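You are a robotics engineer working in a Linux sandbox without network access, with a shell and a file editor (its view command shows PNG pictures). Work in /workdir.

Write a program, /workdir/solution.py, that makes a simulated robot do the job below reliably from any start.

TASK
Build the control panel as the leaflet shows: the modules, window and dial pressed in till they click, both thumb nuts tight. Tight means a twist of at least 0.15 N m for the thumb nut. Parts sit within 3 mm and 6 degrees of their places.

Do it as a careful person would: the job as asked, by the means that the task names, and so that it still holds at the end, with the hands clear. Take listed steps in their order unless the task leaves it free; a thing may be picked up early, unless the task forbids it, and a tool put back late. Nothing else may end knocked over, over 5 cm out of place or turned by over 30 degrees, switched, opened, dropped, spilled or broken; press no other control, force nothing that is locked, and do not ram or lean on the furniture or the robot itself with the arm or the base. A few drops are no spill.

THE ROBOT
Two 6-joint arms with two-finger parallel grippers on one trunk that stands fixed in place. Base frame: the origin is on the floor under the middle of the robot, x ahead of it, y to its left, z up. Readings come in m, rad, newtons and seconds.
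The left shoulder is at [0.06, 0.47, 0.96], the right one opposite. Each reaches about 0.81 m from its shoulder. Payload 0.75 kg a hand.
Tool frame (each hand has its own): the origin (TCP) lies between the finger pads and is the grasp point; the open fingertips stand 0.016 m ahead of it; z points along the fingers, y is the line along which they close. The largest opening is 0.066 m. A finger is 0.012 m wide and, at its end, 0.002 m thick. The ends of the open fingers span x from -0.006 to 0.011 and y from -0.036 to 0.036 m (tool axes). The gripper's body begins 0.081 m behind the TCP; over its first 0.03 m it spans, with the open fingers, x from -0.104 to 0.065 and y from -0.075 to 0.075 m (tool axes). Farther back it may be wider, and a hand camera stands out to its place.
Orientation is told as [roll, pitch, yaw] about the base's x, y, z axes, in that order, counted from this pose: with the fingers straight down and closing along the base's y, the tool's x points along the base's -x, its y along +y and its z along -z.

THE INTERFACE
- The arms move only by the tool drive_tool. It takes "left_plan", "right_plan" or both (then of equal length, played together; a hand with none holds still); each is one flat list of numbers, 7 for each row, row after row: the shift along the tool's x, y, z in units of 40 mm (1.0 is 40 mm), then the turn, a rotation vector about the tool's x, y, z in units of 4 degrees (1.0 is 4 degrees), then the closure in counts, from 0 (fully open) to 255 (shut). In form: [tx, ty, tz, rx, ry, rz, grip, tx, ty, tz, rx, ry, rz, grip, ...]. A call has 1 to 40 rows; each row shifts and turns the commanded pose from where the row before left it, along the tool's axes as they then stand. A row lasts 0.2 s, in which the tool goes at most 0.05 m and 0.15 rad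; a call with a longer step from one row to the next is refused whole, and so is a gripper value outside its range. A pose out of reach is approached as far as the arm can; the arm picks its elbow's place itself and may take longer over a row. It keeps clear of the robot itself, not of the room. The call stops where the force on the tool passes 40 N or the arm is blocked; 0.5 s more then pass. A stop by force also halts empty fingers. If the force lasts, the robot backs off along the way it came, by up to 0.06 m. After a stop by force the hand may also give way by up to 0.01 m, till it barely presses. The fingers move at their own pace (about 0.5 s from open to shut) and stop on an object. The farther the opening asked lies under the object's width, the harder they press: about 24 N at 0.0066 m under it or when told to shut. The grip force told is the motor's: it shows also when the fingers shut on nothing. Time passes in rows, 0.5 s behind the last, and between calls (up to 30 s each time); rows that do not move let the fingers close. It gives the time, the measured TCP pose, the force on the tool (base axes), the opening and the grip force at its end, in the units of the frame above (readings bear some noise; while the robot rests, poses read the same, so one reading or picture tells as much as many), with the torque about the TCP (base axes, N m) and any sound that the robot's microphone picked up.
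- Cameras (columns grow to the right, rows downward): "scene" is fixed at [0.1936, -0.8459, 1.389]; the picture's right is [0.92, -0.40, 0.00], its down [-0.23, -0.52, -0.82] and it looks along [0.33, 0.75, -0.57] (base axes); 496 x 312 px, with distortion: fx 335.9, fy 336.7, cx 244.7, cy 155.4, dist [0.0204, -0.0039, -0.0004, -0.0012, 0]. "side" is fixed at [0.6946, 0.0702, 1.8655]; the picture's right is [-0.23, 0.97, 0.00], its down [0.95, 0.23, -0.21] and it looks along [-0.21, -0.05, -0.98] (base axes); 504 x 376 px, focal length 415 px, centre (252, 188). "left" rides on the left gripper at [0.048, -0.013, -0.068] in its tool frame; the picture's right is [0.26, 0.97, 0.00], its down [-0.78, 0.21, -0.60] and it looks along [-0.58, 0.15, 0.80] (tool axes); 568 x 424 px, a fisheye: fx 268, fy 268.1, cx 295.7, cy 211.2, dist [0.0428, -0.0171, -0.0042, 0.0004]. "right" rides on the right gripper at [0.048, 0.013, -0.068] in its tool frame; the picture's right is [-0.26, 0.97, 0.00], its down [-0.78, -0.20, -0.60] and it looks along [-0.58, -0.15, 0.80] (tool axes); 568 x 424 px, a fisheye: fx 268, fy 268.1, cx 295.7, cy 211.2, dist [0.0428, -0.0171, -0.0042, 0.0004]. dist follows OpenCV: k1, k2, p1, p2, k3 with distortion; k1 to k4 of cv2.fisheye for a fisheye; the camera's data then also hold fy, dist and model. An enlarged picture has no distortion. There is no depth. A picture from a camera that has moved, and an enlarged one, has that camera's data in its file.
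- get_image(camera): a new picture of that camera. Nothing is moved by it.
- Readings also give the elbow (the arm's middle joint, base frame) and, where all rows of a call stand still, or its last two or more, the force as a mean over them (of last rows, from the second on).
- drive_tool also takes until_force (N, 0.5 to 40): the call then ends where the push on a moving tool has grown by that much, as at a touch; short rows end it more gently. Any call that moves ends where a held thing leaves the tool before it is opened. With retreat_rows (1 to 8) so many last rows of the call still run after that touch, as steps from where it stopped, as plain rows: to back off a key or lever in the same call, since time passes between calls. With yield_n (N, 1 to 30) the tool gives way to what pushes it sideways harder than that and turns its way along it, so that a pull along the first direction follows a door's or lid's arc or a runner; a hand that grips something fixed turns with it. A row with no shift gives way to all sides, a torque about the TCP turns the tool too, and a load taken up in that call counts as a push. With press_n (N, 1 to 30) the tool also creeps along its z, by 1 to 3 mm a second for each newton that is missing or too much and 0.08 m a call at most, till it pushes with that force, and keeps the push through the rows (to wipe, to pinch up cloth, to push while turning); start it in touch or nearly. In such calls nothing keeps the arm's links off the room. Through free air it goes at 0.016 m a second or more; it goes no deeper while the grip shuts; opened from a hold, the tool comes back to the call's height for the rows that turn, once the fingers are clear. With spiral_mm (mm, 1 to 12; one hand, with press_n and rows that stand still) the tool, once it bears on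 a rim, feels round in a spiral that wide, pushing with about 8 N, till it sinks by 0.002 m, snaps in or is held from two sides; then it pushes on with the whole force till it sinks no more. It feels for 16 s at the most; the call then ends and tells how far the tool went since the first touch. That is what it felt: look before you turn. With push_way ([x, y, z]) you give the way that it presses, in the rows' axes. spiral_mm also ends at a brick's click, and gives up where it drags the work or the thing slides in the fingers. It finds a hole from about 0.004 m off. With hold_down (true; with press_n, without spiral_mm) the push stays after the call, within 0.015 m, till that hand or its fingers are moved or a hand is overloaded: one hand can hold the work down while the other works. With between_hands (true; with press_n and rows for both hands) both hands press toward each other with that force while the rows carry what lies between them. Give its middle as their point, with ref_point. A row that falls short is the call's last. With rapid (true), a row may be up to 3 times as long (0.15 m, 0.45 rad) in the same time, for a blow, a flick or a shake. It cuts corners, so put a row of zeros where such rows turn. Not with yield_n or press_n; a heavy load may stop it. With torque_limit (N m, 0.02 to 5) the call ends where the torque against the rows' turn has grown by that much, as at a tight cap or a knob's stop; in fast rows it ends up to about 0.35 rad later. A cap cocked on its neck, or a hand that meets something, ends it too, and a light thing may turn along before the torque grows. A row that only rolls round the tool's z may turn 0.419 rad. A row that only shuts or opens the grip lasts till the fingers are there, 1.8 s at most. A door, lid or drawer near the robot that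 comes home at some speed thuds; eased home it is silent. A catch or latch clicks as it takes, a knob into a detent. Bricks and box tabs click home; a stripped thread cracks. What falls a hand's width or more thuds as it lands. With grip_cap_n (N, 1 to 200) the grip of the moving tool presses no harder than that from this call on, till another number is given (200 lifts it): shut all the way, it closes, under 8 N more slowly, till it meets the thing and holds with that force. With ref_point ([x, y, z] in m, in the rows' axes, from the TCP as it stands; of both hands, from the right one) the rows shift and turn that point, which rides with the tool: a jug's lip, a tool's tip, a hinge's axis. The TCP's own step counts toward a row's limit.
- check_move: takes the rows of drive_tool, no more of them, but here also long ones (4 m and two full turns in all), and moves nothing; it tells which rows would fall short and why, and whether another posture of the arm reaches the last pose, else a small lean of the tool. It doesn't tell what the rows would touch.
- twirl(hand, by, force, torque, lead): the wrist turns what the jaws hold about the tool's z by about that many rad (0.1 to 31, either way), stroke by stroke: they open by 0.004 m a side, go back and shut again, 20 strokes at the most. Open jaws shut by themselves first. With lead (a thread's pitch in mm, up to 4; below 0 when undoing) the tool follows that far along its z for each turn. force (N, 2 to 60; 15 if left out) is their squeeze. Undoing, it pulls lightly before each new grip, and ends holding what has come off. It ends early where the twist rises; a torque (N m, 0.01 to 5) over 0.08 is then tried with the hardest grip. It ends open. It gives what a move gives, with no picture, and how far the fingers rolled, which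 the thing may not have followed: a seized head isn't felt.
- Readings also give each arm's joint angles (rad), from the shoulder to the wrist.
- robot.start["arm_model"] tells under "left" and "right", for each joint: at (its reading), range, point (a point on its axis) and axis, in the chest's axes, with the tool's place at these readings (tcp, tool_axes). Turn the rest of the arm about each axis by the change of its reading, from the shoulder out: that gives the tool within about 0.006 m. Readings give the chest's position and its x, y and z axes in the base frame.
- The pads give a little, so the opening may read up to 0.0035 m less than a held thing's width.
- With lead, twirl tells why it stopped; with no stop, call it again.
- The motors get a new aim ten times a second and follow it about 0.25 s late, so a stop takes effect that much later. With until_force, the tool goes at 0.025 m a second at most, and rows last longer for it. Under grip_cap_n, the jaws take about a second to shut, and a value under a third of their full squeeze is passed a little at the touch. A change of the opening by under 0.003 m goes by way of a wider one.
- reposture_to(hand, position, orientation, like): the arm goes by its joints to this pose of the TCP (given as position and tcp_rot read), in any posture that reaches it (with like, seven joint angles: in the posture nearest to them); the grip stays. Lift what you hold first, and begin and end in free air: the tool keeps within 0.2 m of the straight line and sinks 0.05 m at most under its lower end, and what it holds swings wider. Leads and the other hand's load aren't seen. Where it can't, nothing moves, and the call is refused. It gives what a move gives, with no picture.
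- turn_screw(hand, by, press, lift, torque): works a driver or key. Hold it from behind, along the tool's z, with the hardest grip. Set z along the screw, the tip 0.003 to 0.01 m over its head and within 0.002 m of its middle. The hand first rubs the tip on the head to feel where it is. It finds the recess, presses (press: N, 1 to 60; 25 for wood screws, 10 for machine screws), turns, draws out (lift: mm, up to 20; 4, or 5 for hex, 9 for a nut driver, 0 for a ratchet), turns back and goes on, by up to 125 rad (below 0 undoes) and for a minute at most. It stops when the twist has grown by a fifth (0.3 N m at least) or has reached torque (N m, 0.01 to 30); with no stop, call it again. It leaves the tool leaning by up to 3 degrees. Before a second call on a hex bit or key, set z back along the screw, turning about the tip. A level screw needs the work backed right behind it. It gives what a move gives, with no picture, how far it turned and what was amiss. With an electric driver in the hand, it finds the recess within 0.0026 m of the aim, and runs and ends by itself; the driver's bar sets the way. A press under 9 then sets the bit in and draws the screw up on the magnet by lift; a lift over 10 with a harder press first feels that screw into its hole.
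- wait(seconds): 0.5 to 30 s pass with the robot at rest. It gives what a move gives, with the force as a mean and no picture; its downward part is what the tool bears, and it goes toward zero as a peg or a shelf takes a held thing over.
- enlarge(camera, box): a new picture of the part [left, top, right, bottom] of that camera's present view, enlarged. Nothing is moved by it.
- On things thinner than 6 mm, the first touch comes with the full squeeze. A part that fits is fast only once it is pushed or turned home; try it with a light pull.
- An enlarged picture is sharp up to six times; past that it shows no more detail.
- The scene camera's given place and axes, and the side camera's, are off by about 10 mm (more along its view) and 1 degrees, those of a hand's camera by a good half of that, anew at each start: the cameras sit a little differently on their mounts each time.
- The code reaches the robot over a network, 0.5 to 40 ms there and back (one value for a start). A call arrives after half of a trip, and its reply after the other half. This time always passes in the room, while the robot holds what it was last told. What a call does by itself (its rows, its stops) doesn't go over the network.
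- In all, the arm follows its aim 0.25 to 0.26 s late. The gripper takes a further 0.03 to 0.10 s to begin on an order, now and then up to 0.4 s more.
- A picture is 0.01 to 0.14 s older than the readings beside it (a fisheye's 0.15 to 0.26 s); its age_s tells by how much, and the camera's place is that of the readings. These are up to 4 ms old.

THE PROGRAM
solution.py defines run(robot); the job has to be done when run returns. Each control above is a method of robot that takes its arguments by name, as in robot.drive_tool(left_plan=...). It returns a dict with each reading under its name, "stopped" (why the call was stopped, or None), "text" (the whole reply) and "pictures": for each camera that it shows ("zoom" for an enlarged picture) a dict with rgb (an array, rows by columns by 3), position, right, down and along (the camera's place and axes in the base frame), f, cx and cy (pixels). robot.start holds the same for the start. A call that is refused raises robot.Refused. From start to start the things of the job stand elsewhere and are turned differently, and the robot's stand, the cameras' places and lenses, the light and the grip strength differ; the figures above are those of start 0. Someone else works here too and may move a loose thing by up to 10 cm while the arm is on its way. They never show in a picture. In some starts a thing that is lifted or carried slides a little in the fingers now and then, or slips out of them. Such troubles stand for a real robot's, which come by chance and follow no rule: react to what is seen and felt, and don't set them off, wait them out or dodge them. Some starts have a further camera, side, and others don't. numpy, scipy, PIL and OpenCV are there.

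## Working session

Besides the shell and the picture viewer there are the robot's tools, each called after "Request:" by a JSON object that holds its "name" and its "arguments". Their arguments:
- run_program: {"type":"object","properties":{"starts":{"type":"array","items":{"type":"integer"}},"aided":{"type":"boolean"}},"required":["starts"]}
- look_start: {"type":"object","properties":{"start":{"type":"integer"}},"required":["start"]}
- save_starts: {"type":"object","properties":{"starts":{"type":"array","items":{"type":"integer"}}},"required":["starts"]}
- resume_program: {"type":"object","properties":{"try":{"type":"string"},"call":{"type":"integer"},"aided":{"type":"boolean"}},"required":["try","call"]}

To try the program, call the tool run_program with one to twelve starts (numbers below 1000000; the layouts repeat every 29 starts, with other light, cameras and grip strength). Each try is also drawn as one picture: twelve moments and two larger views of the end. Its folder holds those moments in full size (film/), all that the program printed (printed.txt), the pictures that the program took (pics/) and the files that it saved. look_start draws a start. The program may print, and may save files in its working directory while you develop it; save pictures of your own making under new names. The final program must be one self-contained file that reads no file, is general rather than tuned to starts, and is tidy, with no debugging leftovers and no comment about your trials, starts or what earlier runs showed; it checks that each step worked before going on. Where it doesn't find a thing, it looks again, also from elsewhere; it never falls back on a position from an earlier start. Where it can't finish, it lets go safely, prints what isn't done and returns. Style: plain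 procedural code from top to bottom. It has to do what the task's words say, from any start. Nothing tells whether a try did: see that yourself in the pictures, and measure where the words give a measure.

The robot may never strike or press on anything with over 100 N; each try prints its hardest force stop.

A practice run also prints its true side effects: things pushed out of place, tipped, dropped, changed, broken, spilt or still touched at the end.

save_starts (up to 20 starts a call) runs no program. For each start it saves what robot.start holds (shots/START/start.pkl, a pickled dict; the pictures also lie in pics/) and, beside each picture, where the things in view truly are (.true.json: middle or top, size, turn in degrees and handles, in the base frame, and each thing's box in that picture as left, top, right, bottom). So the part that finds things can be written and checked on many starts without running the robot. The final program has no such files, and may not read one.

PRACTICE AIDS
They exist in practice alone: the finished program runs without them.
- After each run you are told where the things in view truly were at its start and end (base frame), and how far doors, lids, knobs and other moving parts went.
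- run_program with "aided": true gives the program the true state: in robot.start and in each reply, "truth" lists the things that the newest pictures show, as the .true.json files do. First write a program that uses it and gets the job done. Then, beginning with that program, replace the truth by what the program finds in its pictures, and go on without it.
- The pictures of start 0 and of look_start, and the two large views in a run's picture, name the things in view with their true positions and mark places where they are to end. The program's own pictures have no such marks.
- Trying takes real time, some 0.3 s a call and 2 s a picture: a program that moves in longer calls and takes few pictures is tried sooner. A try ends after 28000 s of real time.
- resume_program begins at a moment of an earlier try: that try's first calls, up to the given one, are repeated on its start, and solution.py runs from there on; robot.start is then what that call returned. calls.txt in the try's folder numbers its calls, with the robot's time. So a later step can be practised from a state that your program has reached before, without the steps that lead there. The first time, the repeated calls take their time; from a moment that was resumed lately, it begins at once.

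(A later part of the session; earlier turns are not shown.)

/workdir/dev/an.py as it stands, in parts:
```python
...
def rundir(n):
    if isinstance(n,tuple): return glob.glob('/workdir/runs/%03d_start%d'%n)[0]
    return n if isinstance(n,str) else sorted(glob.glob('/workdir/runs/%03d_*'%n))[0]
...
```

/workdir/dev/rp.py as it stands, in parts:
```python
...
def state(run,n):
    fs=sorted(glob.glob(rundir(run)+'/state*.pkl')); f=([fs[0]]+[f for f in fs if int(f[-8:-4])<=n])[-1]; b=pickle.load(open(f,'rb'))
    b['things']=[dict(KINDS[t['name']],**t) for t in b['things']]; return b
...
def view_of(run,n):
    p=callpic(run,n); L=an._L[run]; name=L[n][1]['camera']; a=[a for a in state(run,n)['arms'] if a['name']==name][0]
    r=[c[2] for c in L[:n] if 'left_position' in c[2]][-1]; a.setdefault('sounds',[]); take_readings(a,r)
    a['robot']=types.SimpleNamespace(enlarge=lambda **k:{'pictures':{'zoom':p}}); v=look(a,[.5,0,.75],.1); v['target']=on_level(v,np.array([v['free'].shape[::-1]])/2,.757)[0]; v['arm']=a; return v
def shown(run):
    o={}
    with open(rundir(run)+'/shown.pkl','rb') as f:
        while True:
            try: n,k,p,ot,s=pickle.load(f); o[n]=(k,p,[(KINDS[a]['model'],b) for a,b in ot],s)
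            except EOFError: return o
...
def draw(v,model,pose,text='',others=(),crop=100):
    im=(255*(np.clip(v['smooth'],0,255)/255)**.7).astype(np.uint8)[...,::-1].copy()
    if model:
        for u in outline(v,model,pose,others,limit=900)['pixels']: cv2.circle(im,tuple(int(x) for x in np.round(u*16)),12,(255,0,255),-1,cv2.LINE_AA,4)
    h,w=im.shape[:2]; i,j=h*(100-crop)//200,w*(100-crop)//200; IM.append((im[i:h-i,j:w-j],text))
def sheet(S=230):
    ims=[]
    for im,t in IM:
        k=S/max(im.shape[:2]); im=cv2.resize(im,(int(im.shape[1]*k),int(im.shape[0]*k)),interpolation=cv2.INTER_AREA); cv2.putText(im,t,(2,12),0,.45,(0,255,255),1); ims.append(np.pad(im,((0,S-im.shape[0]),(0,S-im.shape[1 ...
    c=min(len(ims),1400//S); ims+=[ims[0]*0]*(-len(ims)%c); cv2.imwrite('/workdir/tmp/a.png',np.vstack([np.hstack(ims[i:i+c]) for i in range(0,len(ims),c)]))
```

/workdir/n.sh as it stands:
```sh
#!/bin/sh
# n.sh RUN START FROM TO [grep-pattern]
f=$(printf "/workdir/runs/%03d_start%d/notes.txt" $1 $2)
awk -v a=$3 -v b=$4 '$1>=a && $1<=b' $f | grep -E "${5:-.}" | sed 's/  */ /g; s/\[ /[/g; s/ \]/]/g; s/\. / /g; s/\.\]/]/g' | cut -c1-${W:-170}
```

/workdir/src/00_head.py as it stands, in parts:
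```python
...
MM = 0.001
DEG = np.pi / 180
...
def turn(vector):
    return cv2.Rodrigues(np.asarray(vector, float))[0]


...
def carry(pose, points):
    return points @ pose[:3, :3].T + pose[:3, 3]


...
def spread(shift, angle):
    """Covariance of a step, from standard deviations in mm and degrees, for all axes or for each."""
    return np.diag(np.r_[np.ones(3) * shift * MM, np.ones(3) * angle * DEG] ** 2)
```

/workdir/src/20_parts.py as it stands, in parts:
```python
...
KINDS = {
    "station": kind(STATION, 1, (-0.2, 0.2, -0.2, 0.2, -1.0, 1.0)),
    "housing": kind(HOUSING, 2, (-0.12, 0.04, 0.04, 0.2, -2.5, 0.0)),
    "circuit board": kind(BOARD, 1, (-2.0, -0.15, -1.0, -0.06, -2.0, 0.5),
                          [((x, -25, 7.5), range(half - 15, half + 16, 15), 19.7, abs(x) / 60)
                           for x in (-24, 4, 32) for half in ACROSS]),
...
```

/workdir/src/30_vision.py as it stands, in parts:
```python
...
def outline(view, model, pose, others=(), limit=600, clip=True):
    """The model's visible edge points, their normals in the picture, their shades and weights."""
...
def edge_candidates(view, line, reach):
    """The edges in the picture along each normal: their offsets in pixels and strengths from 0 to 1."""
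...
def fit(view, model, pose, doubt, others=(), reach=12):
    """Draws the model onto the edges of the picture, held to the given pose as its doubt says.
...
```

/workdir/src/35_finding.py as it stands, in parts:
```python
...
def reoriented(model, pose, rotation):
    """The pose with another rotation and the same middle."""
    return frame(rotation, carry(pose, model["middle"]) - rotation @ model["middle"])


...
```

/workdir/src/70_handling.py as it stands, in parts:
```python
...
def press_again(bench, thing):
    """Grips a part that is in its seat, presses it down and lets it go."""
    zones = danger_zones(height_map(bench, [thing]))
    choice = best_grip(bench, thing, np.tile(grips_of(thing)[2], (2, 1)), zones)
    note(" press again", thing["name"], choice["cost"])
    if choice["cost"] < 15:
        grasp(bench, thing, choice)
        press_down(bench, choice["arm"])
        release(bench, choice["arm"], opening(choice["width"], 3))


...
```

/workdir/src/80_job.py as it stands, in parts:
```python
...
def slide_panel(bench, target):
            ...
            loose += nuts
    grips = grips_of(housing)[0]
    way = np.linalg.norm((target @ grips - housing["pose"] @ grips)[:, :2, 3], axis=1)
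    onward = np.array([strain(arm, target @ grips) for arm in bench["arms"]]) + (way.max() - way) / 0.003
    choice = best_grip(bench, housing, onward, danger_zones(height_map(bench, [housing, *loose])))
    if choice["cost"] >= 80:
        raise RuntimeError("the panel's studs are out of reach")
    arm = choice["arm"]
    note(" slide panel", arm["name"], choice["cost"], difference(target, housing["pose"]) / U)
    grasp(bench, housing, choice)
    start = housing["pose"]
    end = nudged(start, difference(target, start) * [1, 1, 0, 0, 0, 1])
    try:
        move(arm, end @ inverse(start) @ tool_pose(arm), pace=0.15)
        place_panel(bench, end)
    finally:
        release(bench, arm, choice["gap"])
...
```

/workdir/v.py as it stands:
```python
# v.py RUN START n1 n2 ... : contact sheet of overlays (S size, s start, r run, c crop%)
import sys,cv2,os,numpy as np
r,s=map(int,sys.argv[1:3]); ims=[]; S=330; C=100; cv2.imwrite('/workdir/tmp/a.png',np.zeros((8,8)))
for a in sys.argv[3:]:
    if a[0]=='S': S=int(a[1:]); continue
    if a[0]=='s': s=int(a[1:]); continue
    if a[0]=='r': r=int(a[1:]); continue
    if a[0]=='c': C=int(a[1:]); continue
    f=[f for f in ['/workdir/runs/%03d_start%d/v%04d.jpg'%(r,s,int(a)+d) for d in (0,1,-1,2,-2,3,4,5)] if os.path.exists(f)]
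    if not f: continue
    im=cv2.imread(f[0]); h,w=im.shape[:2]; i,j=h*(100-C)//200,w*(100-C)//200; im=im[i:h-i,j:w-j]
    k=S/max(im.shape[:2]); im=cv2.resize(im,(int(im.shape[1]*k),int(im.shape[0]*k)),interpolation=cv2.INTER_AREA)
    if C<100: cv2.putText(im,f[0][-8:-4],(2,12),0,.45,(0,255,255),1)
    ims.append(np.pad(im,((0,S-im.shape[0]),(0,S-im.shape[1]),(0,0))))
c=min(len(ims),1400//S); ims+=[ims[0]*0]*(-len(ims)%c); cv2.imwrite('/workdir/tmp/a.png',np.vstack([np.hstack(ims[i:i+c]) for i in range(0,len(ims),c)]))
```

```bash
cd /workdir; cat > s.py <<'E'
# s.py RUN [starts]: one line per step: attempts, seconds, troubles
import sys,glob,re
r=int(sys.argv[1])
for d in sorted(glob.glob('/workdir/runs/%03d_start*'%r),key=lambda d:int(d.split('start')[1])):
    s=d.split('start')[1]
    if sys.argv[2:] and s not in sys.argv[2:]: continue
    out=[];cur=None;t=0
    for l in open(d+'/notes.txt'):
        m=re.match(r'(\d+) STEP (\d+) (.*) (\d+) call \d+ t=(\d+)',l)
        if m:
            t=int(m[5])
            if m[4]=='0': cur=dict(n=m[2],name=m[3],call=m[1],t=t,tr=[],slides=0,picks=0,end='?'); out.append(cur)
            cur['t1']=t
        elif cur is None: continue
        elif 'TROUBLE' in l: cur['tr'].append(l.split()[0]+':'+l.split('TROUBLE')[1].strip().replace('the ','').replace(cur['name'],'')[:34])
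        elif 'GIVE UP' in l: cur['end']='FAIL '+l.split('GIVE UP')[1].strip()[-14:]
        elif 'DONE' in l: cur['end']=''
        elif ' slid [' in l: cur['slides']+=1
        elif ' plan ' in l: cur['picks']+=1
        elif 'heard: ' in l and 'pop' in l: cur['tr'].append(l.split()[0]+':pop')
        elif ' press again' in l: cur['tr'].append(l.split()[0]+':again')
        elif ' search ' in l: cur['tr'].append('S')
        elif ' slide panel' in l: cur['tr'].append('P')
    print('== start',s,'(layout %d)'%(int(s)%29),'t',t,'fails',sum(c['end']!='' for c in out),open(d+'/printed.txt').read()[-150:].strip())
    for c in out:
        if c['end'] or [x for x in c['tr'] if x!='P'] or c['slides']>3 or c['picks']>2: print('  ',c['n'],c['name'],'@'+c['call'],'%ds'%(c['t1']-c['t']),'picks',c['picks'],'slides',c['slides']//3,c['end'],' '.join(c['tr'])[:170])
E
python3 s.py 27
```

```text
== start 0 (layout 0) t 2385 fails 4 
   3 buzzer @183 144s picks 3 slides 4  249: doesn't go into its seat
   4 coding plug @279 232s picks 4 slides 7  345: doesn't go into its seat 403: doesn't go into its seat
   5 relay @431 19s picks 0 slides 0 FAIL  into its seat 434:there is no way to grip  436:there is no way to grip  438:there is no way to grip  440:there is no way to grip  442:there is no way to grip  444:there is no way to gr
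   7 grey button @469 203s picks 8 slides 1 FAIL  into its seat 478: isn't where it was 488: isn't where it was 504: can't be made out between fingers 585: can't be made out between fingers
   8 grey button @613 107s picks 3 slides 1  646: can't be made out between fingers
   9 grey button @691 417s picks 8 slides 1 FAIL  into its seat S 736: can't be made out between fingers S S S 809: isn't where it was 821: can't be made out between fingers 834:something is in way 845: can't be made out between finge
   10 grey button @956 47s picks 2 slides 1  962:stopped in row 3 (right hand): hel
   13 light ring @1077 55s picks 2 slides 1  1112:pop
   14 fascia @1120 242s picks 5 slides 2  1144: isn't where it was 1170: doesn't go into its seat S
   17 dial @1512 85s picks 2 slides 2 FAIL al isn't found 1536:pop S
== start 3 (layout 3) t 1588 fails 1 
   1 selector switch @95 78s picks 2 slides 2  122:again 130:fingers missed  133:again
   4 coding plug @203 34s picks 1 slides 1  235:again
   6 relay @266 45s picks 2 slides 1  299:pop 305:again
   9 grey button @361 266s picks 8 slides 4 FAIL  into its seat 410: doesn't go into its seat 431: can't be made out between fingers 467: can't be made out between fingers 485: can't be made out between fingers 503: can't be made out 
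   10 grey button @560 52s picks 2 slides 1  568: can't be made out between fingers
   13 light ring @648 30s picks 1 slides 1  663:pop
   15 thumb nut @718 70s picks 2 slides 2  
   17 dial @1070 61s picks 2 slides 1  1106:pop 1119:again 1130:again 1130:again 1130:again 1130:again 1130:again 1130:again
== start 6 (layout 6) t 1732 fails 2 
   2 display @120 86s picks 3 slides 1  146: has slipped out of fingers
   3 buzzer @175 196s picks 5 slides 1  190:left arm falls short S 217:stopped in row 8 (left hand): forc 227:stopped in row 8 (left hand): forc
   8 grey button @393 111s picks 4 slides 1  405: can't be made out between fingers 422: can't be made out between fingers 437: isn't where it was
   9 grey button @468 102s picks 4 slides 1  493: isn't where it was 503: can't be made out between fingers
   10 grey button @543 134s picks 8 slides 0 FAIL  into its seat 554: can't be made out between fingers 568: isn't where it was 576: can't be made out between fingers 591: isn't where it was 599: isn't where it was 607: isn't where it 
   13 light ring @719 31s picks 1 slides 1  738:pop
   14 fascia @746 202s picks 4 slides 3  772: doesn't go into its seat 804: doesn't go into its seat 821:stopped in row 6 (right hand): hel
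   15 thumb nut @851 165s picks 1 slides 1  1009:something is in way P P P P
   16 thumb nut @1106 29s picks 1 slides 1 FAIL ut isn't found S S S S S S
== start 7 (layout 7) t 1711 fails 2 
   2 display @137 58s picks 2 slides 1  180:again 188:pop
   4 coding plug @211 20s picks 0 slides 0 FAIL  into its seat 213:there is no way to grip  215:there is no way to grip  217:there is no way to grip  219:there is no way to grip  221:there is no way to grip  223:there is no way to gr
   5 relay @227 31s picks 1 slides 1  254:again 262:pop
   9 grey button @336 125s picks 4 slides 1  363: can't be made out between fingers S 392: can't be made out between fingers
   10 grey button @428 254s picks 8 slides 0 FAIL  into its seat 452: isn't where it was S 476:fingers missed  490: can't be made out between fingers 509: isn't where it was 523: can't be made out between fingers S 563: can't be made o
   13 light ring @688 34s picks 1 slides 1  708:pop
   17 dial @1078 64s picks 2 slides 1  1118:pop 1130:again 1143:again 1143:again 1143:again 1143:again 1143:again
   18 window @1143 56s picks 2 slides 1  1181:pop 1189:again
== start 12 (layout 12) t 1935 fails 4 
   1 selector switch @97 164s picks 4 slides 4  167: doesn't go into its seat 181: isn't where it was
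   4 coding plug @269 59s picks 2 slides 1  308:pop 314:again
   5 relay @321 20s picks 0 slides 0 FAIL  into its seat 324:there is no way to grip  326:there is no way to grip  328:there is no way to grip  330:there is no way to grip  332:there is no way to grip  334:there is no way to gr
   6 relay @338 74s picks 2 slides 2  367:again
   8 grey button @420 47s picks 2 slides 1  428: can't be made out between fingers
   10 grey button @501 122s picks 6 slides 1  522: isn't where it was 532: isn't where it was 538: isn't where it was 544: isn't where it was
   16 thumb nut @831 225s picks 1 slides 0 FAIL ut isn't found S S S S S S 945: isn't where it was S S S S S S
   17 dial @1059 0s picks 1 slides 0 FAIL ng isn't found S 1089:panel isn't where it was
   18 window @1104 180s picks 0 slides 0 FAIL  into its seat S S S 1187:stopped in row 10 (right hand): fo 1189:stopped in row 6 (right hand): for 1191:stopped in row 5 (right hand): for 1193:stopped in row 5 (right hand): for 1195
== start 13 (layout 13) t 2410 fails 3 
   3 buzzer @162 103s picks 3 slides 1  185: isn't where it was S 219:pop 227:again
   5 relay @277 146s picks 3 slides 4  332: doesn't go into its seat 377:pop 382:again 393:again 407:again 418:again 431:again
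   6 relay @442 34s picks 1 slides 1  461:pop 467:again 478:pop 479:again 491:again 505:again 518:again 530:again
   8 grey button @594 220s picks 8 slides 3 FAIL  into its seat 661: doesn't go into its seat 676: isn't where it was 684: isn't where it was 690: isn't where it was 698: isn't where it was 711: can't be made out between fingers 724: 
   9 grey button @724 63s picks 2 slides 1  732: isn't where it was
   10 grey button @761 138s picks 8 slides 0 FAIL  into its seat 787: can't be made out between fingers 803: isn't where it was 811: isn't where it was 817: isn't where it was 825: isn't where it was 831: isn't where it was 839: isn't 
   13 light ring @925 51s picks 2 slides 1  960:pop
   14 fascia @968 58s picks 2 slides 1  980:stopped in row 7 (right hand): hel
   15 thumb nut @1007 140s picks 3 slides 2  P P P
   17 dial @1395 40s picks 1 slides 1  1411:pop 1426:again 1439:again 1439:again 1439:again 1439:again 1439:again 1439:again
   18 window @1439 258s picks 3 slides 6 FAIL  into its seat 1488: doesn't go into its seat 1561:something is in way 1567:there is no way to grip  1572:there is no way to grip  1577:there is no way to grip  1582:there is no way to 
```

```bash
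cd /workdir; W=140 ./n.sh 27 6 543 600 'examine|hover|hold|gap|plan'; W=140 ./n.sh 27 12 501 545 'examine|hover|hold|gap|plan'; python3 v.py 27 6 S230 546 548 554 566 568 576 s12 428 520 522 530 532 s3 431 467 568 s13 732 787 803 s0 504
```

```text
546 examine grey button left 0.87 [-1.4 -0.4 -0.4] tilt 0.88 foot 0.37
546 plan left 2.77 lean 0.88 width 14.00 stretch 497.53
548 hover 0.87 [-0.2 0.1 -0 -0.4 -0.2 -0.1]
552 gap 12.70 14.00
554 hold 0.55 [-1.7 0.3 0.2 0 1.2 -0]
554 hold 0.29 [7.5 6.3 -6.4 -17.8 15.1 -0]
565 examine grey button left 0.77 [-0.8 -0.3 1.1] tilt 0.41 foot 0.27
565 plan right 0.09 lean 0.41 width 14.00 stretch 537.14
568 hover 0.44 [1.2 -0.4 -0.6 0.4 0.8 -0]
570 examine grey button right 0.87 [1.5 -0.4 0.6] tilt 0.33 foot 0.91
570 plan right 0.49 lean 0.33 width 14.00 stretch 533.92
572 hover 0.65 [-0.2 0.2 -0.9 -0.3 0.7 -0]
574 gap 12.90 14.00
576 hold 0.34 [-0.4 -0.3 0.1 0.3 -0 0.1]
576 hold 0.34 [-0.4 -0.3 0.2 0.3 -0 2.6]
585 examine grey button right 0.45 [-0.2 -0.9 1.8] tilt 0.26 foot 0.46
587 examine grey button right 0.43 [0 -0.9 1.3] tilt 0.57 foot 0.01
589 examine grey button right 0.90 [-0.6 -0.8 1.6] tilt 0.40 foot 0.25
589 plan right 0.14 lean 0.40 width 14.00 stretch 528.03
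591 hover 0.46 [0.6 -0.1 0 0.5 0.3 -0]
593 examine grey button right 0.45 [0.4 -0.1 -0.2] tilt 0.27 foot 0.09
595 examine grey button right 0.46 [1 -0.1 -0.2] tilt 0.59 foot 0.02
597 examine grey button right 0.89 [-0.2 0.1 0] tilt 0.44 foot 0.27
597 plan right 0.38 lean 0.44 width 14.00 stretch 527.28
599 hover 0.47 [0.3 -0.1 -0.2 0.1 0.1 0]
504 examine grey button left 0.89 [-0.5 -0.7 -0.4] tilt 0.73 foot -0.20
504 plan left 3.10 lean 10.38 width 14.00 stretch 536.06
506 hover 0.88 [0 -0.4 -0.4 -0.5 0.1 -0.1]
508 gap 12.50 14.00
510 hold 0.53 [-1.3 0.3 -0.4 -0.3 0.3 0]
510 hold 0.53 [-1.3 0.3 -0.4 0.3 0.3 2.9]
512 hold 0.67 [0 0.1 0 -0.3 0.2 0]
512 hold 0.67 [0 0.1 -0 -0.2 0.2 0.6]
519 examine grey button left 0.80 [-0.8 -1 -0.6] tilt 0.15 foot -0.94
519 plan right 0.07 lean 0.15 width 14.00 stretch 538.84
522 hover 0.47 [-0.7 0.2 1.2 0.4 -0 -0]
524 examine grey button right 0.45 [-0.7 0.2 1.1] tilt 0.39 foot 0.15
526 examine grey button right 0.69 [-0.3 0.3 1] tilt 0.54 foot 0.04
528 examine grey button right 0.47 [-1.2 0.3 0.7] tilt 0.34 foot -0.26
530 examine grey button right 0.80 [-0.5 0.1 -0.1] tilt 0.71 foot -1.11
530 plan right 0.18 lean 0.71 width 14.00 stretch 534.29
532 hover 0.46 [0.5 0.4 0.9 -0.1 0.7 -0.1]
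534 examine grey button right 0.45 [-0.1 0.2 1] tilt 0.39 foot -0.08
536 examine grey button right 0.82 [-0.1 -0.4 1.3] tilt 0.54 foot 0.20
536 plan right 0.40 lean 0.54 width 14.00 stretch 532.39
538 hover 0.42 [0.1 1.3 -1.2 -0.4 0.4 0]
540 examine grey button right 0.46 [-0.1 0.1 0.1] tilt 0.30 foot 0.31
542 examine grey button right 0.77 [0.3 0 0.1] tilt 0.56 foot 0.27
542 plan right 0.52 lean 0.56 width 14.00 stretch 532.67
544 hover 0.43 [-0.5 1.2 -1.1 -0.9 0 0][ WARN:0@0.011] global loadsave.cpp:1063 imwrite_ Unsupported depth image for selected encoder is fallbacked to CV_8U.
```

View /workdir/tmp/a.png

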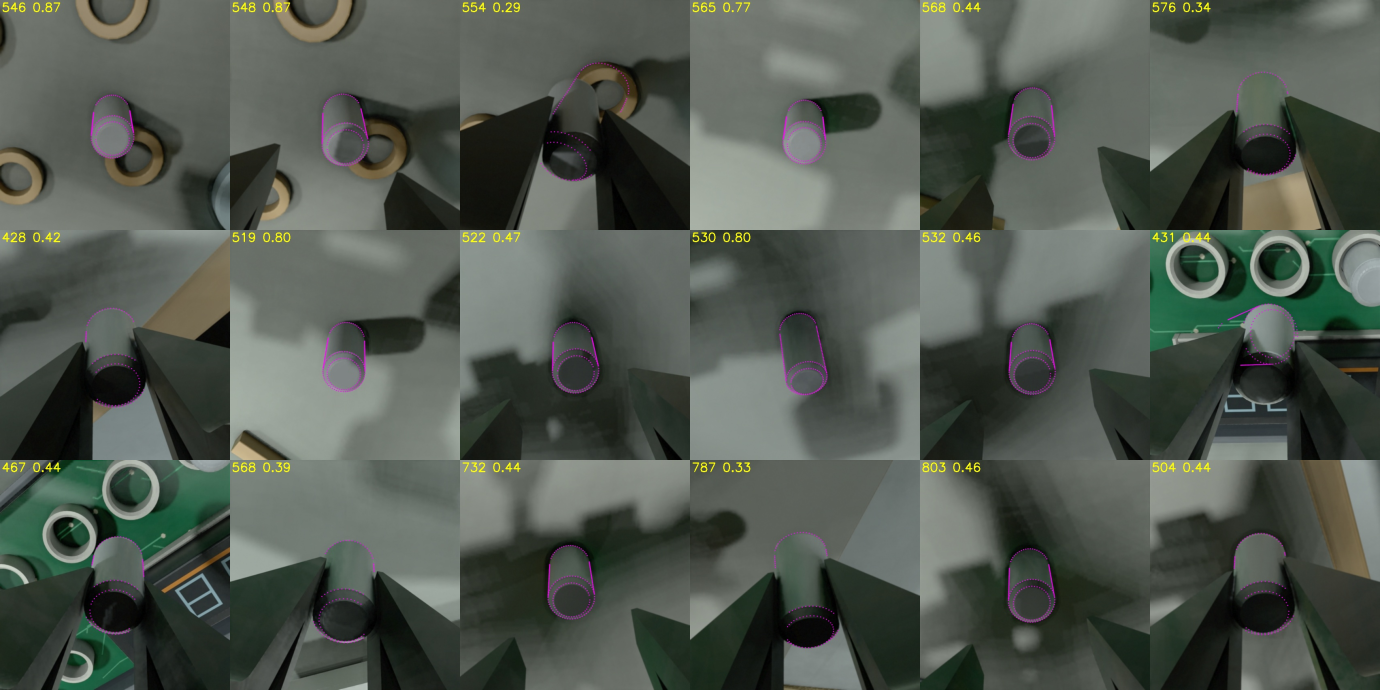

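```bash
cd /workdir; W=125 ./n.sh 27 0 205 232; echo; W=125 ./n.sh 27 0 300 335
```

```text
205 approach [-1.7 1 0.2] [5 -6 -15 -1 4 3]
206 approach [-0.7 0.2 0.9] [3 -9 1 -2 6 -6]
207 gap 12.60 14.00
209 hold 0.85 [0.3 0.3 -2 -0.9 0.5 -0.4]
209 seat cost 9.47 detour 16.50
211 hold 0.84 [-0.1 -0.3 -0.1 1.1 -0.6 0.7]
212 panel 0.88 [-3.4 3.4 1 -0.2 0.1 -0.1]
213 approach [0.4 -1.2 0.1] [6 -5 -24 4 1 -5]
214 slid [-0.3 -1] [2 3.6 -0.7] 5.00
215 slid [-0.3 -1] [0.3 -0.9 -1.8] 3.20
216 slid [-0.3 -1] [-0.1 -1.6 -1.3] 1.20
217 down 0 [0.9 -2 2.7 -0.1 -0.3 0.1] 8.30
218 down 1.20 [-0.5 -2 2.3 -0.1 -0.2 -0.1] 7.70
219 down 2.40 [-0.3 -2.9 2.4 0 -0.3 -0.1] -3.50
220 down 3.60 [-0.1 -2.6 2.5 0 -0.3 -0.1] -3.30
221 TRUE buzzer [-53.2 -29.7] foot 11.00 yaw 236.00 tilt 0 housing [0.535, -0.049] -96.00
224 hold 0.83 [-0 -0 0.1 0.3 0.1 -0.4]
225 panel 0.91 [-0.2 -0.8 -0.1 -0.2 0.2 0.1]
226 approach [0.1 0 -0.7] [6 -8 -15 1 -7 -0]
227 slid [-0.3 -1] [1.7 3.7 -0.4] 4.00
228 slid [-0.3 -1] [0.2 -0.8 -2] 4.80
229 slid [-0.3 -1] [-0.9 -3.3 0.2] 2.20
230 down 0 [-0.9 -3.3 2.5 -0 -0.3 -0.4] 9.40
231 down 0 [-0.8 -3.4 2.5 -0.1 -0.6 -0.5] 6.90
232 down 1.20 [-1.8 -3.9 2.2 -0.2 -0.4 -0.4] 7.50

301 hover 0.81 [-0.4 2.3 3.4 -4.2 2.1 1]
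302 approach [0.8 0.4 1.5] [5 -8 -8 1 4 -5]
303 gap 16.30 18.00
305 hold 0.87 [1.1 0.5 -4.9 1.5 -0.4 -0]
305 seat cost 1.57 detour 2.82
307 hold 0.90 [0.3 -0.9 -1.1 4.7 -2.7 1.7]
308 panel 0.88 [0.1 4.5 -1.1 -0.2 0.1 -0.6]
309 approach [0.1 -0 0] [7 -8 0 -9 -5 7]
310 slid [-0.8 -0.6] [5.1 4.2 0.3] 5.70
311 slid [-0.8 -0.6] [-2.2 -1.4 0.4] -5.80
312 slid [-0.8 -0.6] [-2.5 -1.8 0.4] 0.80
313 down 0 [-2.6 -2.1 3.3 0 -0.1 -0.3] 12.20
314 down 0 [-2.9 -1.7 2.8 0.1 -0.2 -0.2] 12.10
315 down 1.20 [-1.4 -1.3 4.7 0.1 -0.2 -0.2] 15.30
316 down 2.40 [-1.4 -1.7 5.1 0.2 -0.3 -0.4] 0.60
317 down 3.60 [-1.7 -1.2 5.2 0.4 0.1 -0.3] 0.40
318 TRUE coding plug [126.2 -26.8] foot 12.00 yaw -4.00 tilt 95 housing [0.534, -0.047] -97.00
321 hold 0.91 [-0.2 -0.4 0.7 -3.2 0.4 -1.1]
322 panel 0.88 [-1.4 -0.9 -0.1 0 -0 -0.4]
323 approach [1.7 -0.2 0.5] [5 -6 -4 -10 -4 10]
324 slid [-0.8 -0.6] [5.1 4.6 -0.3] 7.30
325 slid [-0.8 -0.6] [-1.9 -0.8 -0.1] -3.40
326 slid [-0.8 -0.6] [-2.4 -1.7 -0] -0.30
327 down 0 [-2.8 -1.7 3.2 -0.1 -0 -0.4] 12.60
328 down 0 [-2.7 -1.6 3.1 -0.1 -0 -0.4] 11.50
329 down 1.20 [-1.6 -1.4 3.2 -0.1 -0 -0.5] 11.40
330 down 2.40 [-0.1 -0 4.7 0.3 -0.4 -0.5] 5.80
331 down 3.60 [-2.5 -0.6 4.8 -0.1 0.2 -0.6] 0.40
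332 TRUE coding plug [125.3 -27.9] foot 12.00 yaw -25.00 tilt 92 housing [0.532, -0.048] -97.00
335 hold 0.92 [0.1 1.4 -0.1 0.1 -0.2 0.2]
```

```bash
cd /workdir; W=150 ./n.sh 27 0 279 431 'examine|hover|hold|gap|plan|TRUE|heard|DONE|set down' | head -60; python3 - <<'E'
import sys; sys.path.insert(0,'dev')
from rp import *
run=(27,0); S=shown(run)
ns=[n for n in S if 279<=n<=431 and 'coding plug' in S[n][0]]; print(ns)
for n in ns[:12]:
    v=view_of(run,n); draw(v,None,None,str(n),crop=60)
sheet(340)
E
```

```text
279 TRUE buzzer [-55.2 -29.9] foot 10.00 yaw 224.00 tilt 0 housing [0.535, -0.048] -96.00
279 DONE buzzer ['due', 'snap']
282 examine coding plug left 0.95 [-0.2 -1.4 4.2] tilt 1.54 foot -6.00
282 plan left 4.20 lean 10.27 width 18.00 stretch 467.97
284 hover 0.61 [-2.3 -0.6 2 -2 0.9 -0.3]
287 gap 15.90 18.00
289 hold 0.90 [-2.1 0.4 3.5 -1 0.3 -0.6]
291 hold 0.83 [-0.1 -1.4 0.3 2.2 1.1 0.8]
293 set down [-0.7 0.1 1.8 0 -0.2 0.1]
298 examine coding plug left 0.87 [0.9 -2.4 -5.5] tilt 1.53 foot -3.92
298 plan right 0.57 lean 11.52 width 18.00 stretch 529.07
301 hover 0.81 [-0.4 2.3 3.4 -4.2 2.1 1]
303 gap 16.30 18.00
305 hold 0.87 [1.1 0.5 -4.9 1.5 -0.4 -0]
307 hold 0.90 [0.3 -0.9 -1.1 4.7 -2.7 1.7]
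318 TRUE coding plug [126.2 -26.8] foot 12.00 yaw -4.00 tilt 95 housing [0.534, -0.047] -97.00
321 hold 0.91 [-0.2 -0.4 0.7 -3.2 0.4 -1.1]
332 TRUE coding plug [125.3 -27.9] foot 12.00 yaw -25.00 tilt 92 housing [0.532, -0.048] -97.00
335 hold 0.92 [0.1 1.4 -0.1 0.1 -0.2 0.2]
345 TRUE coding plug [125.3 -27.9] foot 12.00 yaw -20.00 tilt 93 housing [0.532, -0.047] -97.00
349 set down [1.9 0.6 4.1 0.3 -0.4 0]
355 examine coding plug right 0.99 [0.4 0.3 -2.1] tilt 87.85 foot 1.21
357 examine coding plug right 0.79 [1.1 -0.7 -3.8] tilt 89.20 foot -0.26
357 plan right 9.66 lean 50.80 width 12.00 stretch 442.86
359 hover 0.98 [-0.2 -0.8 -0.3 -1.1 0.7 -0.6]
362 gap 11.10 12.00
364 hold 0.99 [-0.6 0 -0.4 2.2 2.4 -0.3]
366 hold 0.97 [1 0.1 -2 -0.9 -2.1 0.8]
376 TRUE coding plug [122.9 -24.2] foot 14.00 yaw -1.00 tilt 2 housing [0.536, -0.043] -97.00
379 hold 1.00 [0.1 0.4 -0.1 -1.3 0.2 -0.8]
390 TRUE coding plug [122.6 -24.2] foot 14.00 yaw 1.00 tilt 0 housing [0.535, -0.035] -98.00
393 hold 1.00 [-0 -0.1 0.1 0 0 0.2]
403 TRUE coding plug [123.7 -29.2] foot 14.00 yaw -2.00 tilt 1 housing [0.543, -0.028] -96.00
407 set down [4.7 1.2 0.3 -0 -0.4 0.4]
413 examine coding plug right 0.95 [-0.9 0.7 0.6] tilt 2.26 foot 0.58
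413 plan right 0.09 lean 2.26 width 18.00 stretch 382.47
415 hover 0.95 [0.2 0.1 -0.4 0.6 -0.2 0.3]
417 gap 17.00 18.00
419 hold 0.99 [0.6 -0.7 1.6 2.1 1.1 -1.3]
421 hold 0.96 [0.1 -0 -0.1 0 -0.6 0.1]
427 TEXT heard: snap
431 TRUE coding plug [124.3 -28.1] foot 10.00 yaw 1.00 tilt 0 housing [0.541, -0.029] -97.00
431 DONE coding plug ['due', 'snap']
[282, 284, 289, 291, 298, 301, 305, 307, 321, 335, 355, 357, 359, 364, 366, 379, 393, 413, 415, 419, 421]
```

View /workdir/tmp/a.png

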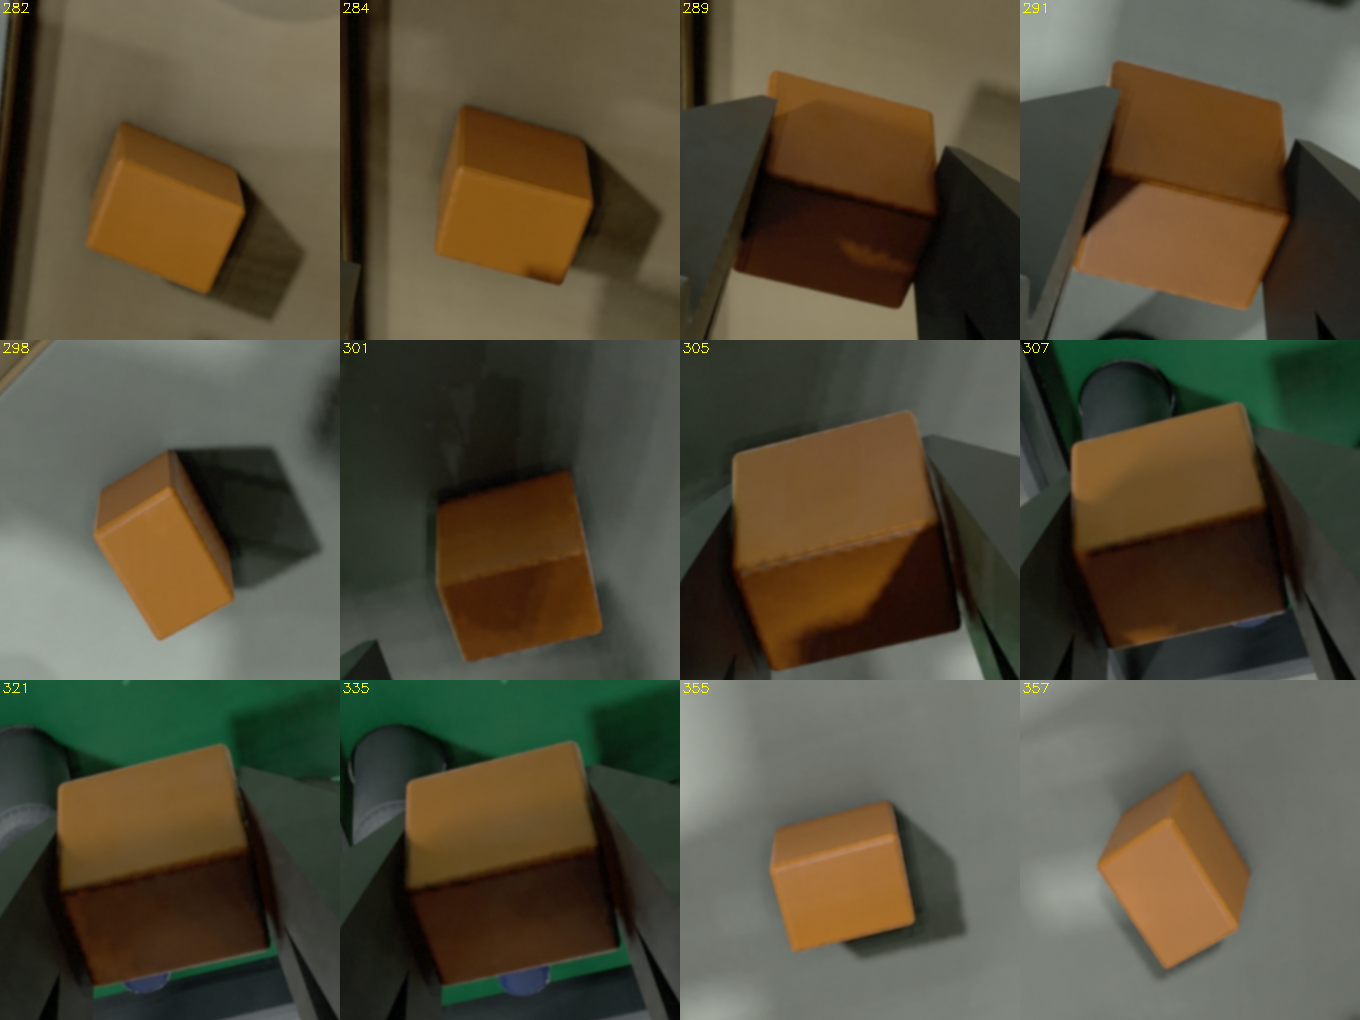

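```bash
cd /workdir; cat > /tmp/p.py <<'E'
import sys; sys.path.insert(0,'dev')
from rp import *
def sharp(v,model,pose,others):
    line=outline(v,model,pose,others); off,st=edge_candidates(v,line,5)
    return [np.average((np.minimum(3*st,1)*np.exp(-.5*(off/s)**2)).max(1),weights=line['weight']) for s in (1.5,.7)]
for s in (0,3,6,7,12,13):
    run=(27,s); S=shown(run); N=open(rundir(run)+'/notes.txt').read()
    for n in S:
        k,P,ot,sc=S[n]
        if k[0] not in('coding plug','relay'): continue
        what=[w for w in ('examine','hover','hold') if '\n%d  %s'%(n,w) in N][0]
        if what=='hold' and s: continue
        v=view_of(run,n); m=KINDS[k[0]]['model']; out=[]
        for R in (np.eye(3),turn(np.pi/2*(Y if k[0]!='relay' else X))):
            Q=reoriented(m,P,P[:3,:3]@R)
            for it in range(2): Q=fit(v,m,Q,spread(4,4),ot,10)['pose']
            out+=[*sharp(v,m,Q,ot),np.arccos(np.abs(Q[2,:3]).max())/DEG,carry(Q,m['skin'])[:,2].min()/MM-state(run,n)['station'][2,3]/MM]
        if what!='hover' or s==0: print(s,n,k[0][-4:],what[:4],'%.2f %.2f t%.0f z%.0f | %.2f %.2f t%.0f z%.0f'%tuple(out))
E
python3 /tmp/p.py | paste - - | column -t -s$'\t'
```

```text
bash: column: command not found
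```

```bash
cd /workdir; python3 /tmp/p.py | paste - - 
```

```text
0 282 plug exam 0.93 0.82 t4 z-6 | 0.86 0.75 t1 z-7	0 284 plug hove 0.61 0.54 t1 z-4 | 0.81 0.65 t1 z-6
0 289 plug hold 0.90 0.84 t0 z29 | 0.96 0.85 t1 z27	0 291 plug hold 0.84 0.75 t3 z19 | 0.89 0.79 t0 z18
0 298 plug exam 0.87 0.64 t2 z-4 | 0.88 0.64 t1 z-2	0 301 plug hove 0.81 0.54 t3 z-1 | 0.65 0.48 t1 z-2
0 305 plug hold 0.87 0.83 t3 z32 | 0.93 0.84 t2 z30	0 307 plug hold 0.89 0.76 t6 z46 | 0.93 0.79 t6 z44
0 321 plug hold 0.91 0.86 t3 z46 | 0.95 0.85 t3 z44	0 335 plug hold 0.92 0.85 t0 z45 | 0.97 0.88 t1 z43
0 355 plug exam 0.77 0.63 t4 z0 | 0.64 0.44 t6 z-2	0 357 plug exam 0.79 0.57 t1 z-0 | 0.72 0.51 t3 z-5
0 359 plug hove 0.98 0.92 t0 z-1 | 0.97 0.88 t1 z-0	0 364 plug hold 0.95 0.80 t1 z28 | 0.87 0.82 t3 z28
0 366 plug hold 0.66 0.63 t4 z46 | 0.74 0.59 t4 z47	0 379 plug hold 1.00 0.98 t1 z45 | 0.90 0.84 t2 z46
0 393 plug hold 0.75 0.65 t4 z47 | 0.90 0.73 t4 z48	0 413 plug exam 0.83 0.67 t3 z0 | 0.69 0.50 t3 z6
0 415 plug hove 0.81 0.64 t3 z0 | 0.84 0.77 t3 z4	0 419 plug hold 0.99 0.94 t1 z30 | 0.84 0.79 t2 z28
0 421 plug hold 0.97 0.88 t0 z42 | 0.83 0.76 t1 z40	0 434 elay exam 0.95 0.86 t0 z1 | 0.76 0.55 t1 z0
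0 436 elay exam 0.95 0.84 t0 z1 | 0.78 0.55 t1 z1	0 438 elay exam 0.95 0.84 t0 z1 | 0.77 0.55 t1 z1
0 440 elay exam 0.95 0.83 t0 z1 | 0.77 0.56 t1 z1	0 442 elay exam 0.95 0.84 t0 z1 | 0.78 0.57 t1 z1
0 444 elay exam 0.95 0.85 t0 z1 | 0.76 0.57 t1 z1	0 446 elay exam 0.95 0.83 t0 z1 | 0.78 0.56 t1 z2
0 448 elay exam 0.95 0.84 t0 z1 | 0.74 0.55 t1 z-0	0 450 elay exam 0.95 0.85 t0 z1 | 0.77 0.56 t1 z0
0 452 elay hove 0.87 0.72 t1 z2 | 0.79 0.62 t4 z1	0 457 elay hold 0.89 0.75 t1 z34 | 0.87 0.71 t2 z35
0 459 elay hold 0.84 0.72 t4 z45 | 0.90 0.77 t3 z46	3 205 plug exam 0.84 0.59 t1 z2 | 0.43 0.31 t10 z5
3 234 plug exam 0.84 0.62 t0 z11 | 0.82 0.58 t0 z15	3 246 elay exam 0.94 0.85 t1 z-1 | 0.81 0.63 t4 z-3
3 268 elay exam 0.91 0.75 t1 z0 | 0.79 0.62 t3 z-3	3 284 elay exam 0.83 0.54 t1 z-2 | 0.85 0.61 t1 z-6
3 304 elay exam 0.94 0.81 t2 z9 | 0.76 0.56 t10 z10	6 280 plug exam 0.89 0.67 t1 z1 | 0.47 0.36 t7 z5
6 299 plug exam 0.92 0.77 t0 z-0 | 0.70 0.45 t3 z2	6 323 elay exam 0.91 0.73 t1 z-2 | 0.76 0.53 t1 z-5
6 349 elay exam 0.91 0.77 t1 z-1 | 0.73 0.52 t3 z-8	7 213 plug exam 0.92 0.76 t1 z-1 | 0.89 0.66 t3 z-2
7 215 plug exam 0.92 0.76 t1 z-1 | 0.87 0.64 t3 z-2	7 217 plug exam 0.92 0.76 t1 z-1 | 0.88 0.66 t4 z-2
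7 219 plug exam 0.92 0.75 t1 z-0 | 0.88 0.64 t3 z-1	7 221 plug exam 0.92 0.76 t1 z-0 | 0.88 0.65 t3 z-1
7 223 plug exam 0.92 0.77 t1 z-1 | 0.88 0.66 t3 z-1	7 225 plug exam 0.92 0.75 t1 z-1 | 0.88 0.64 t3 z-2
7 227 plug exam 0.92 0.75 t1 z-1 | 0.88 0.64 t3 z-1	7 229 elay exam 0.90 0.71 t1 z-1 | 0.73 0.53 t4 z-5
7 253 elay exam 0.87 0.69 t1 z10 | 0.79 0.56 t6 z11	7 265 elay exam 0.98 0.90 t1 z0 | 0.86 0.70 t1 z-5
12 272 plug exam 0.97 0.86 t2 z-0 | 0.90 0.75 t2 z1	12 288 plug exam 0.92 0.78 t0 z-0 | 0.86 0.64 t1 z3
12 313 plug exam 0.93 0.75 t3 z10 | 0.84 0.79 t2 z10	12 324 elay exam 0.80 0.59 t2 z-0 | 0.57 0.36 t4 z-3
12 326 elay exam 0.86 0.67 t1 z0 | 0.55 0.36 t3 z-4	12 328 elay exam 0.90 0.71 t2 z-0 | 0.55 0.34 t4 z-4
12 330 elay exam 0.84 0.67 t2 z-0 | 0.57 0.37 t4 z-3	12 332 elay exam 0.81 0.62 t2 z-0 | 0.57 0.34 t4 z-3
12 334 elay exam 0.79 0.60 t2 z-0 | 0.55 0.33 t4 z-3	12 336 elay exam 0.77 0.59 t2 z-0 | 0.72 0.52 t3 z-8
12 338 elay exam 0.82 0.62 t2 z-0 | 0.59 0.40 t4 z-3	12 340 elay exam 0.89 0.68 t1 z-1 | 0.77 0.50 t4 z-4
12 366 elay exam 0.83 0.71 t1 z13 | 0.71 0.53 t3 z9	13 239 plug exam 0.95 0.86 t0 z1 | 0.78 0.55 t2 z4
13 254 plug exam 0.82 0.60 t1 z0 | 0.47 0.32 t7 z2	13 280 elay exam 0.89 0.75 t1 z-0 | 0.79 0.60 t1 z-5
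13 342 elay exam 0.94 0.82 t0 z-1 | 0.77 0.57 t3 z-4	13 358 elay exam 0.96 0.85 t2 z-1 | 0.58 0.42 t15 z-2
13 381 elay exam 0.92 0.78 t0 z11 | 0.82 0.64 t2 z13	13 445 elay exam 0.97 0.91 t2 z0 | 0.95 0.87 t1 z-6
13 466 elay exam 0.90 0.74 t1 z11 | 0.65 0.45 t4 z9	
```

```bash
cd /workdir; W=125 ./n.sh 27 0 364 390; W=125 ./n.sh 27 12 97 150 | grep -v approach;  python3 v.py 27 0 S340 366 367 s12 124 125 s13 292 293 s3 375 376
```

```text
364 hold 0.99 [-0.6 0 -0.4 2.2 2.4 -0.3]
364 seat cost 4.13 detour 16.14
366 hold 0.97 [1 0.1 -2 -0.9 -2.1 0.8]
367 panel 0.91 [-0.7 -0.6 0.4 0.1 0 -0.5]
368 approach [-0.3 -1.9 0.3] [-1 -7 -16 8 6 -12]
369 slid [0.8 0.6] [-2.7 -0.8 -1.3] 3.80
370 slid [0.8 0.6] [5.3 4.3 -0.6] 6.70
371 slid [0.8 0.6] [6.3 4.7 0.5] 7.60
372 down 0 [6.9 5 4.6 0.9 -0.4 0.2] 15.40
373 down 1.20 [8.4 4.9 4.8 0.5 -0.7 0.2] 10.10
374 down 2.40 [11 5.5 4.7 0.7 -0.8 -0.3] 4.50
375 down 3.60 [9.9 5.2 4.9 0.5 -1.2 -0.1] -2.00
376 TRUE coding plug [122.9 -24.2] foot 14.00 yaw -1.00 tilt 2 housing [0.536, -0.043] -97.00
379 hold 1.00 [0.1 0.4 -0.1 -1.3 0.2 -0.8]
380 panel 0.83 [5.6 6.1 -0 -0 -0 0.8]
381 approach [-0.8 -2.1 -0.1] [3 -11 -9 3 -6 -7]
382 approach [-0.7 -1.2 0.3] [-7 -37 5 5 -2 -5]
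383 slid [-0.6 0.8] [3.3 -3.3 -1.3] 7.50
384 slid [-0.6 0.8] [1.2 0.7 -1.5] -4.10
385 slid [-0.6 0.8] [-1.6 7.3 0.2] -1.40
386 down 0 [0.4 8.3 4.9 0.8 -0.3 0.4] 14.10
387 down 1.20 [1.2 7.9 5.1 0.6 -0.4 -0] 8.50
388 down 2.40 [0.7 8.9 5.1 0.5 -0.5 0.3] 4.50
389 down 3.60 [0.5 8.3 5.1 0.6 -0.4 0.2] -1.40
390 TRUE coding plug [122.6 -24.2] foot 14.00 yaw 1.00 tilt 0 housing [0.535, -0.035] -98.00
97 examine circuit board right 0.93 [-0.4 2.8 0.2] tilt 0.21 foot 7.32
97 seated? [0.1 1.8 0.5 -0 0.5 3]
97 DONE circuit board []
97 STEP 1 selector switch 0 call 97 t=172 cpu=63
100 examine selector switch left 0.91 [0.9 -1.1 1.5] tilt 0.66 foot -1.17
100 plan left 5.35 lean 4.76 width 28.00 stretch 417.75
102 hover 0.77 [-0.2 -0.5 0.2 0.2 -0.3 0.2]
105 gap 26.80 28.00
107 hold 0.78 [2.1 -0.1 -0.1 0 -0.3 0.1]
107 seat cost 1000.00 detour 5.27
109 hold 0.72 [0.1 0.1 0.2 -0.1 0.6 -0.2]
111 set down [1.2 -0.3 0.5 0 -0.1 0]
114 STEP 1 selector switch 1 call 114 t=196 cpu=65
116 examine selector switch left 0.89 [-0.4 -0.4 -0.7] tilt 0.51 foot -0.32
116 plan right 2.57 lean 24.93 width 28.00 stretch 516.67
118 astray [5.3 2.8 5.8 0.8 -0.4 -0.3]
119 in step True [0.9 -9.9 -0.6 -3.5 -2.1 2.1]
121 hover 0.76 [0.3 -0.5 -0.5 -0.8 0.6 -0.4]
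124 gap 26.90 28.00
126 hold 0.86 [-0.4 -0.1 -1.6 0.4 -0.3 -0.5]
126 seat cost 4.20 detour 6.16
128 hold 0.81 [-0.1 0.1 -0.3 -0.2 -1.4 -0.1]
129 panel 0.85 [-0.7 -0.9 -0.8 0.1 0 -0]
133 slid [-0.6 -0.8] [3.3 4.4 -1.3] 5.90
134 slid [-0.6 -0.8] [-1.7 -2 -0.8] -3.70
135 slid [-0.6 -0.8] [-2.8 -2.2 -0.2] -2.00
136 down 0 [-1.8 -1.6 4.2 0.3 -0.7 0.3] 10.30
137 down 1.20 [-2.3 -1.3 4.3 0.3 -0.2 0.1] 8.10
138 down 2.40 [-2.6 -2.4 4.4 0.1 -0.1 0.4] 0.40
139 down 3.60 [-1.8 -2.6 4.4 0.2 -0.5 0] -1.80
140 TRUE selector switch [-84.5 1.3] foot 14.00 yaw -90.00 tilt 0 housing [0.536, -0.178] -83.00
143 hold 0.69 [-0.2 0.1 -1.3 0.1 -3.4 -0.3]
143 hold 0.70 [-0.2 0 -1.3 0.3 -3.6 -0.1]
144 panel 0.86 [-1.4 -2.2 -0.1 0.1 -0 0.5]
146 slid [-0.6 -0.8] [4.5 5 0.7] 6.40
147 slid [-0.6 -0.8] [-2.2 -2.4 0.9] -3.50
148 slid [-0.6 -0.8] [-1.6 -2.4 2.8] 0.20
149 down 0 [-2 -1.4 5.9 0.5 -1 0.1] 10.30
150 down 0 [-1.8 -1.2 5.9 0.5 -0.9 -0.3] 10.50[ WARN:0@0.006] global loadsave.cpp:1063 imwrite_ Unsupported depth image for selected encoder is fallbacked to CV_8U.
```

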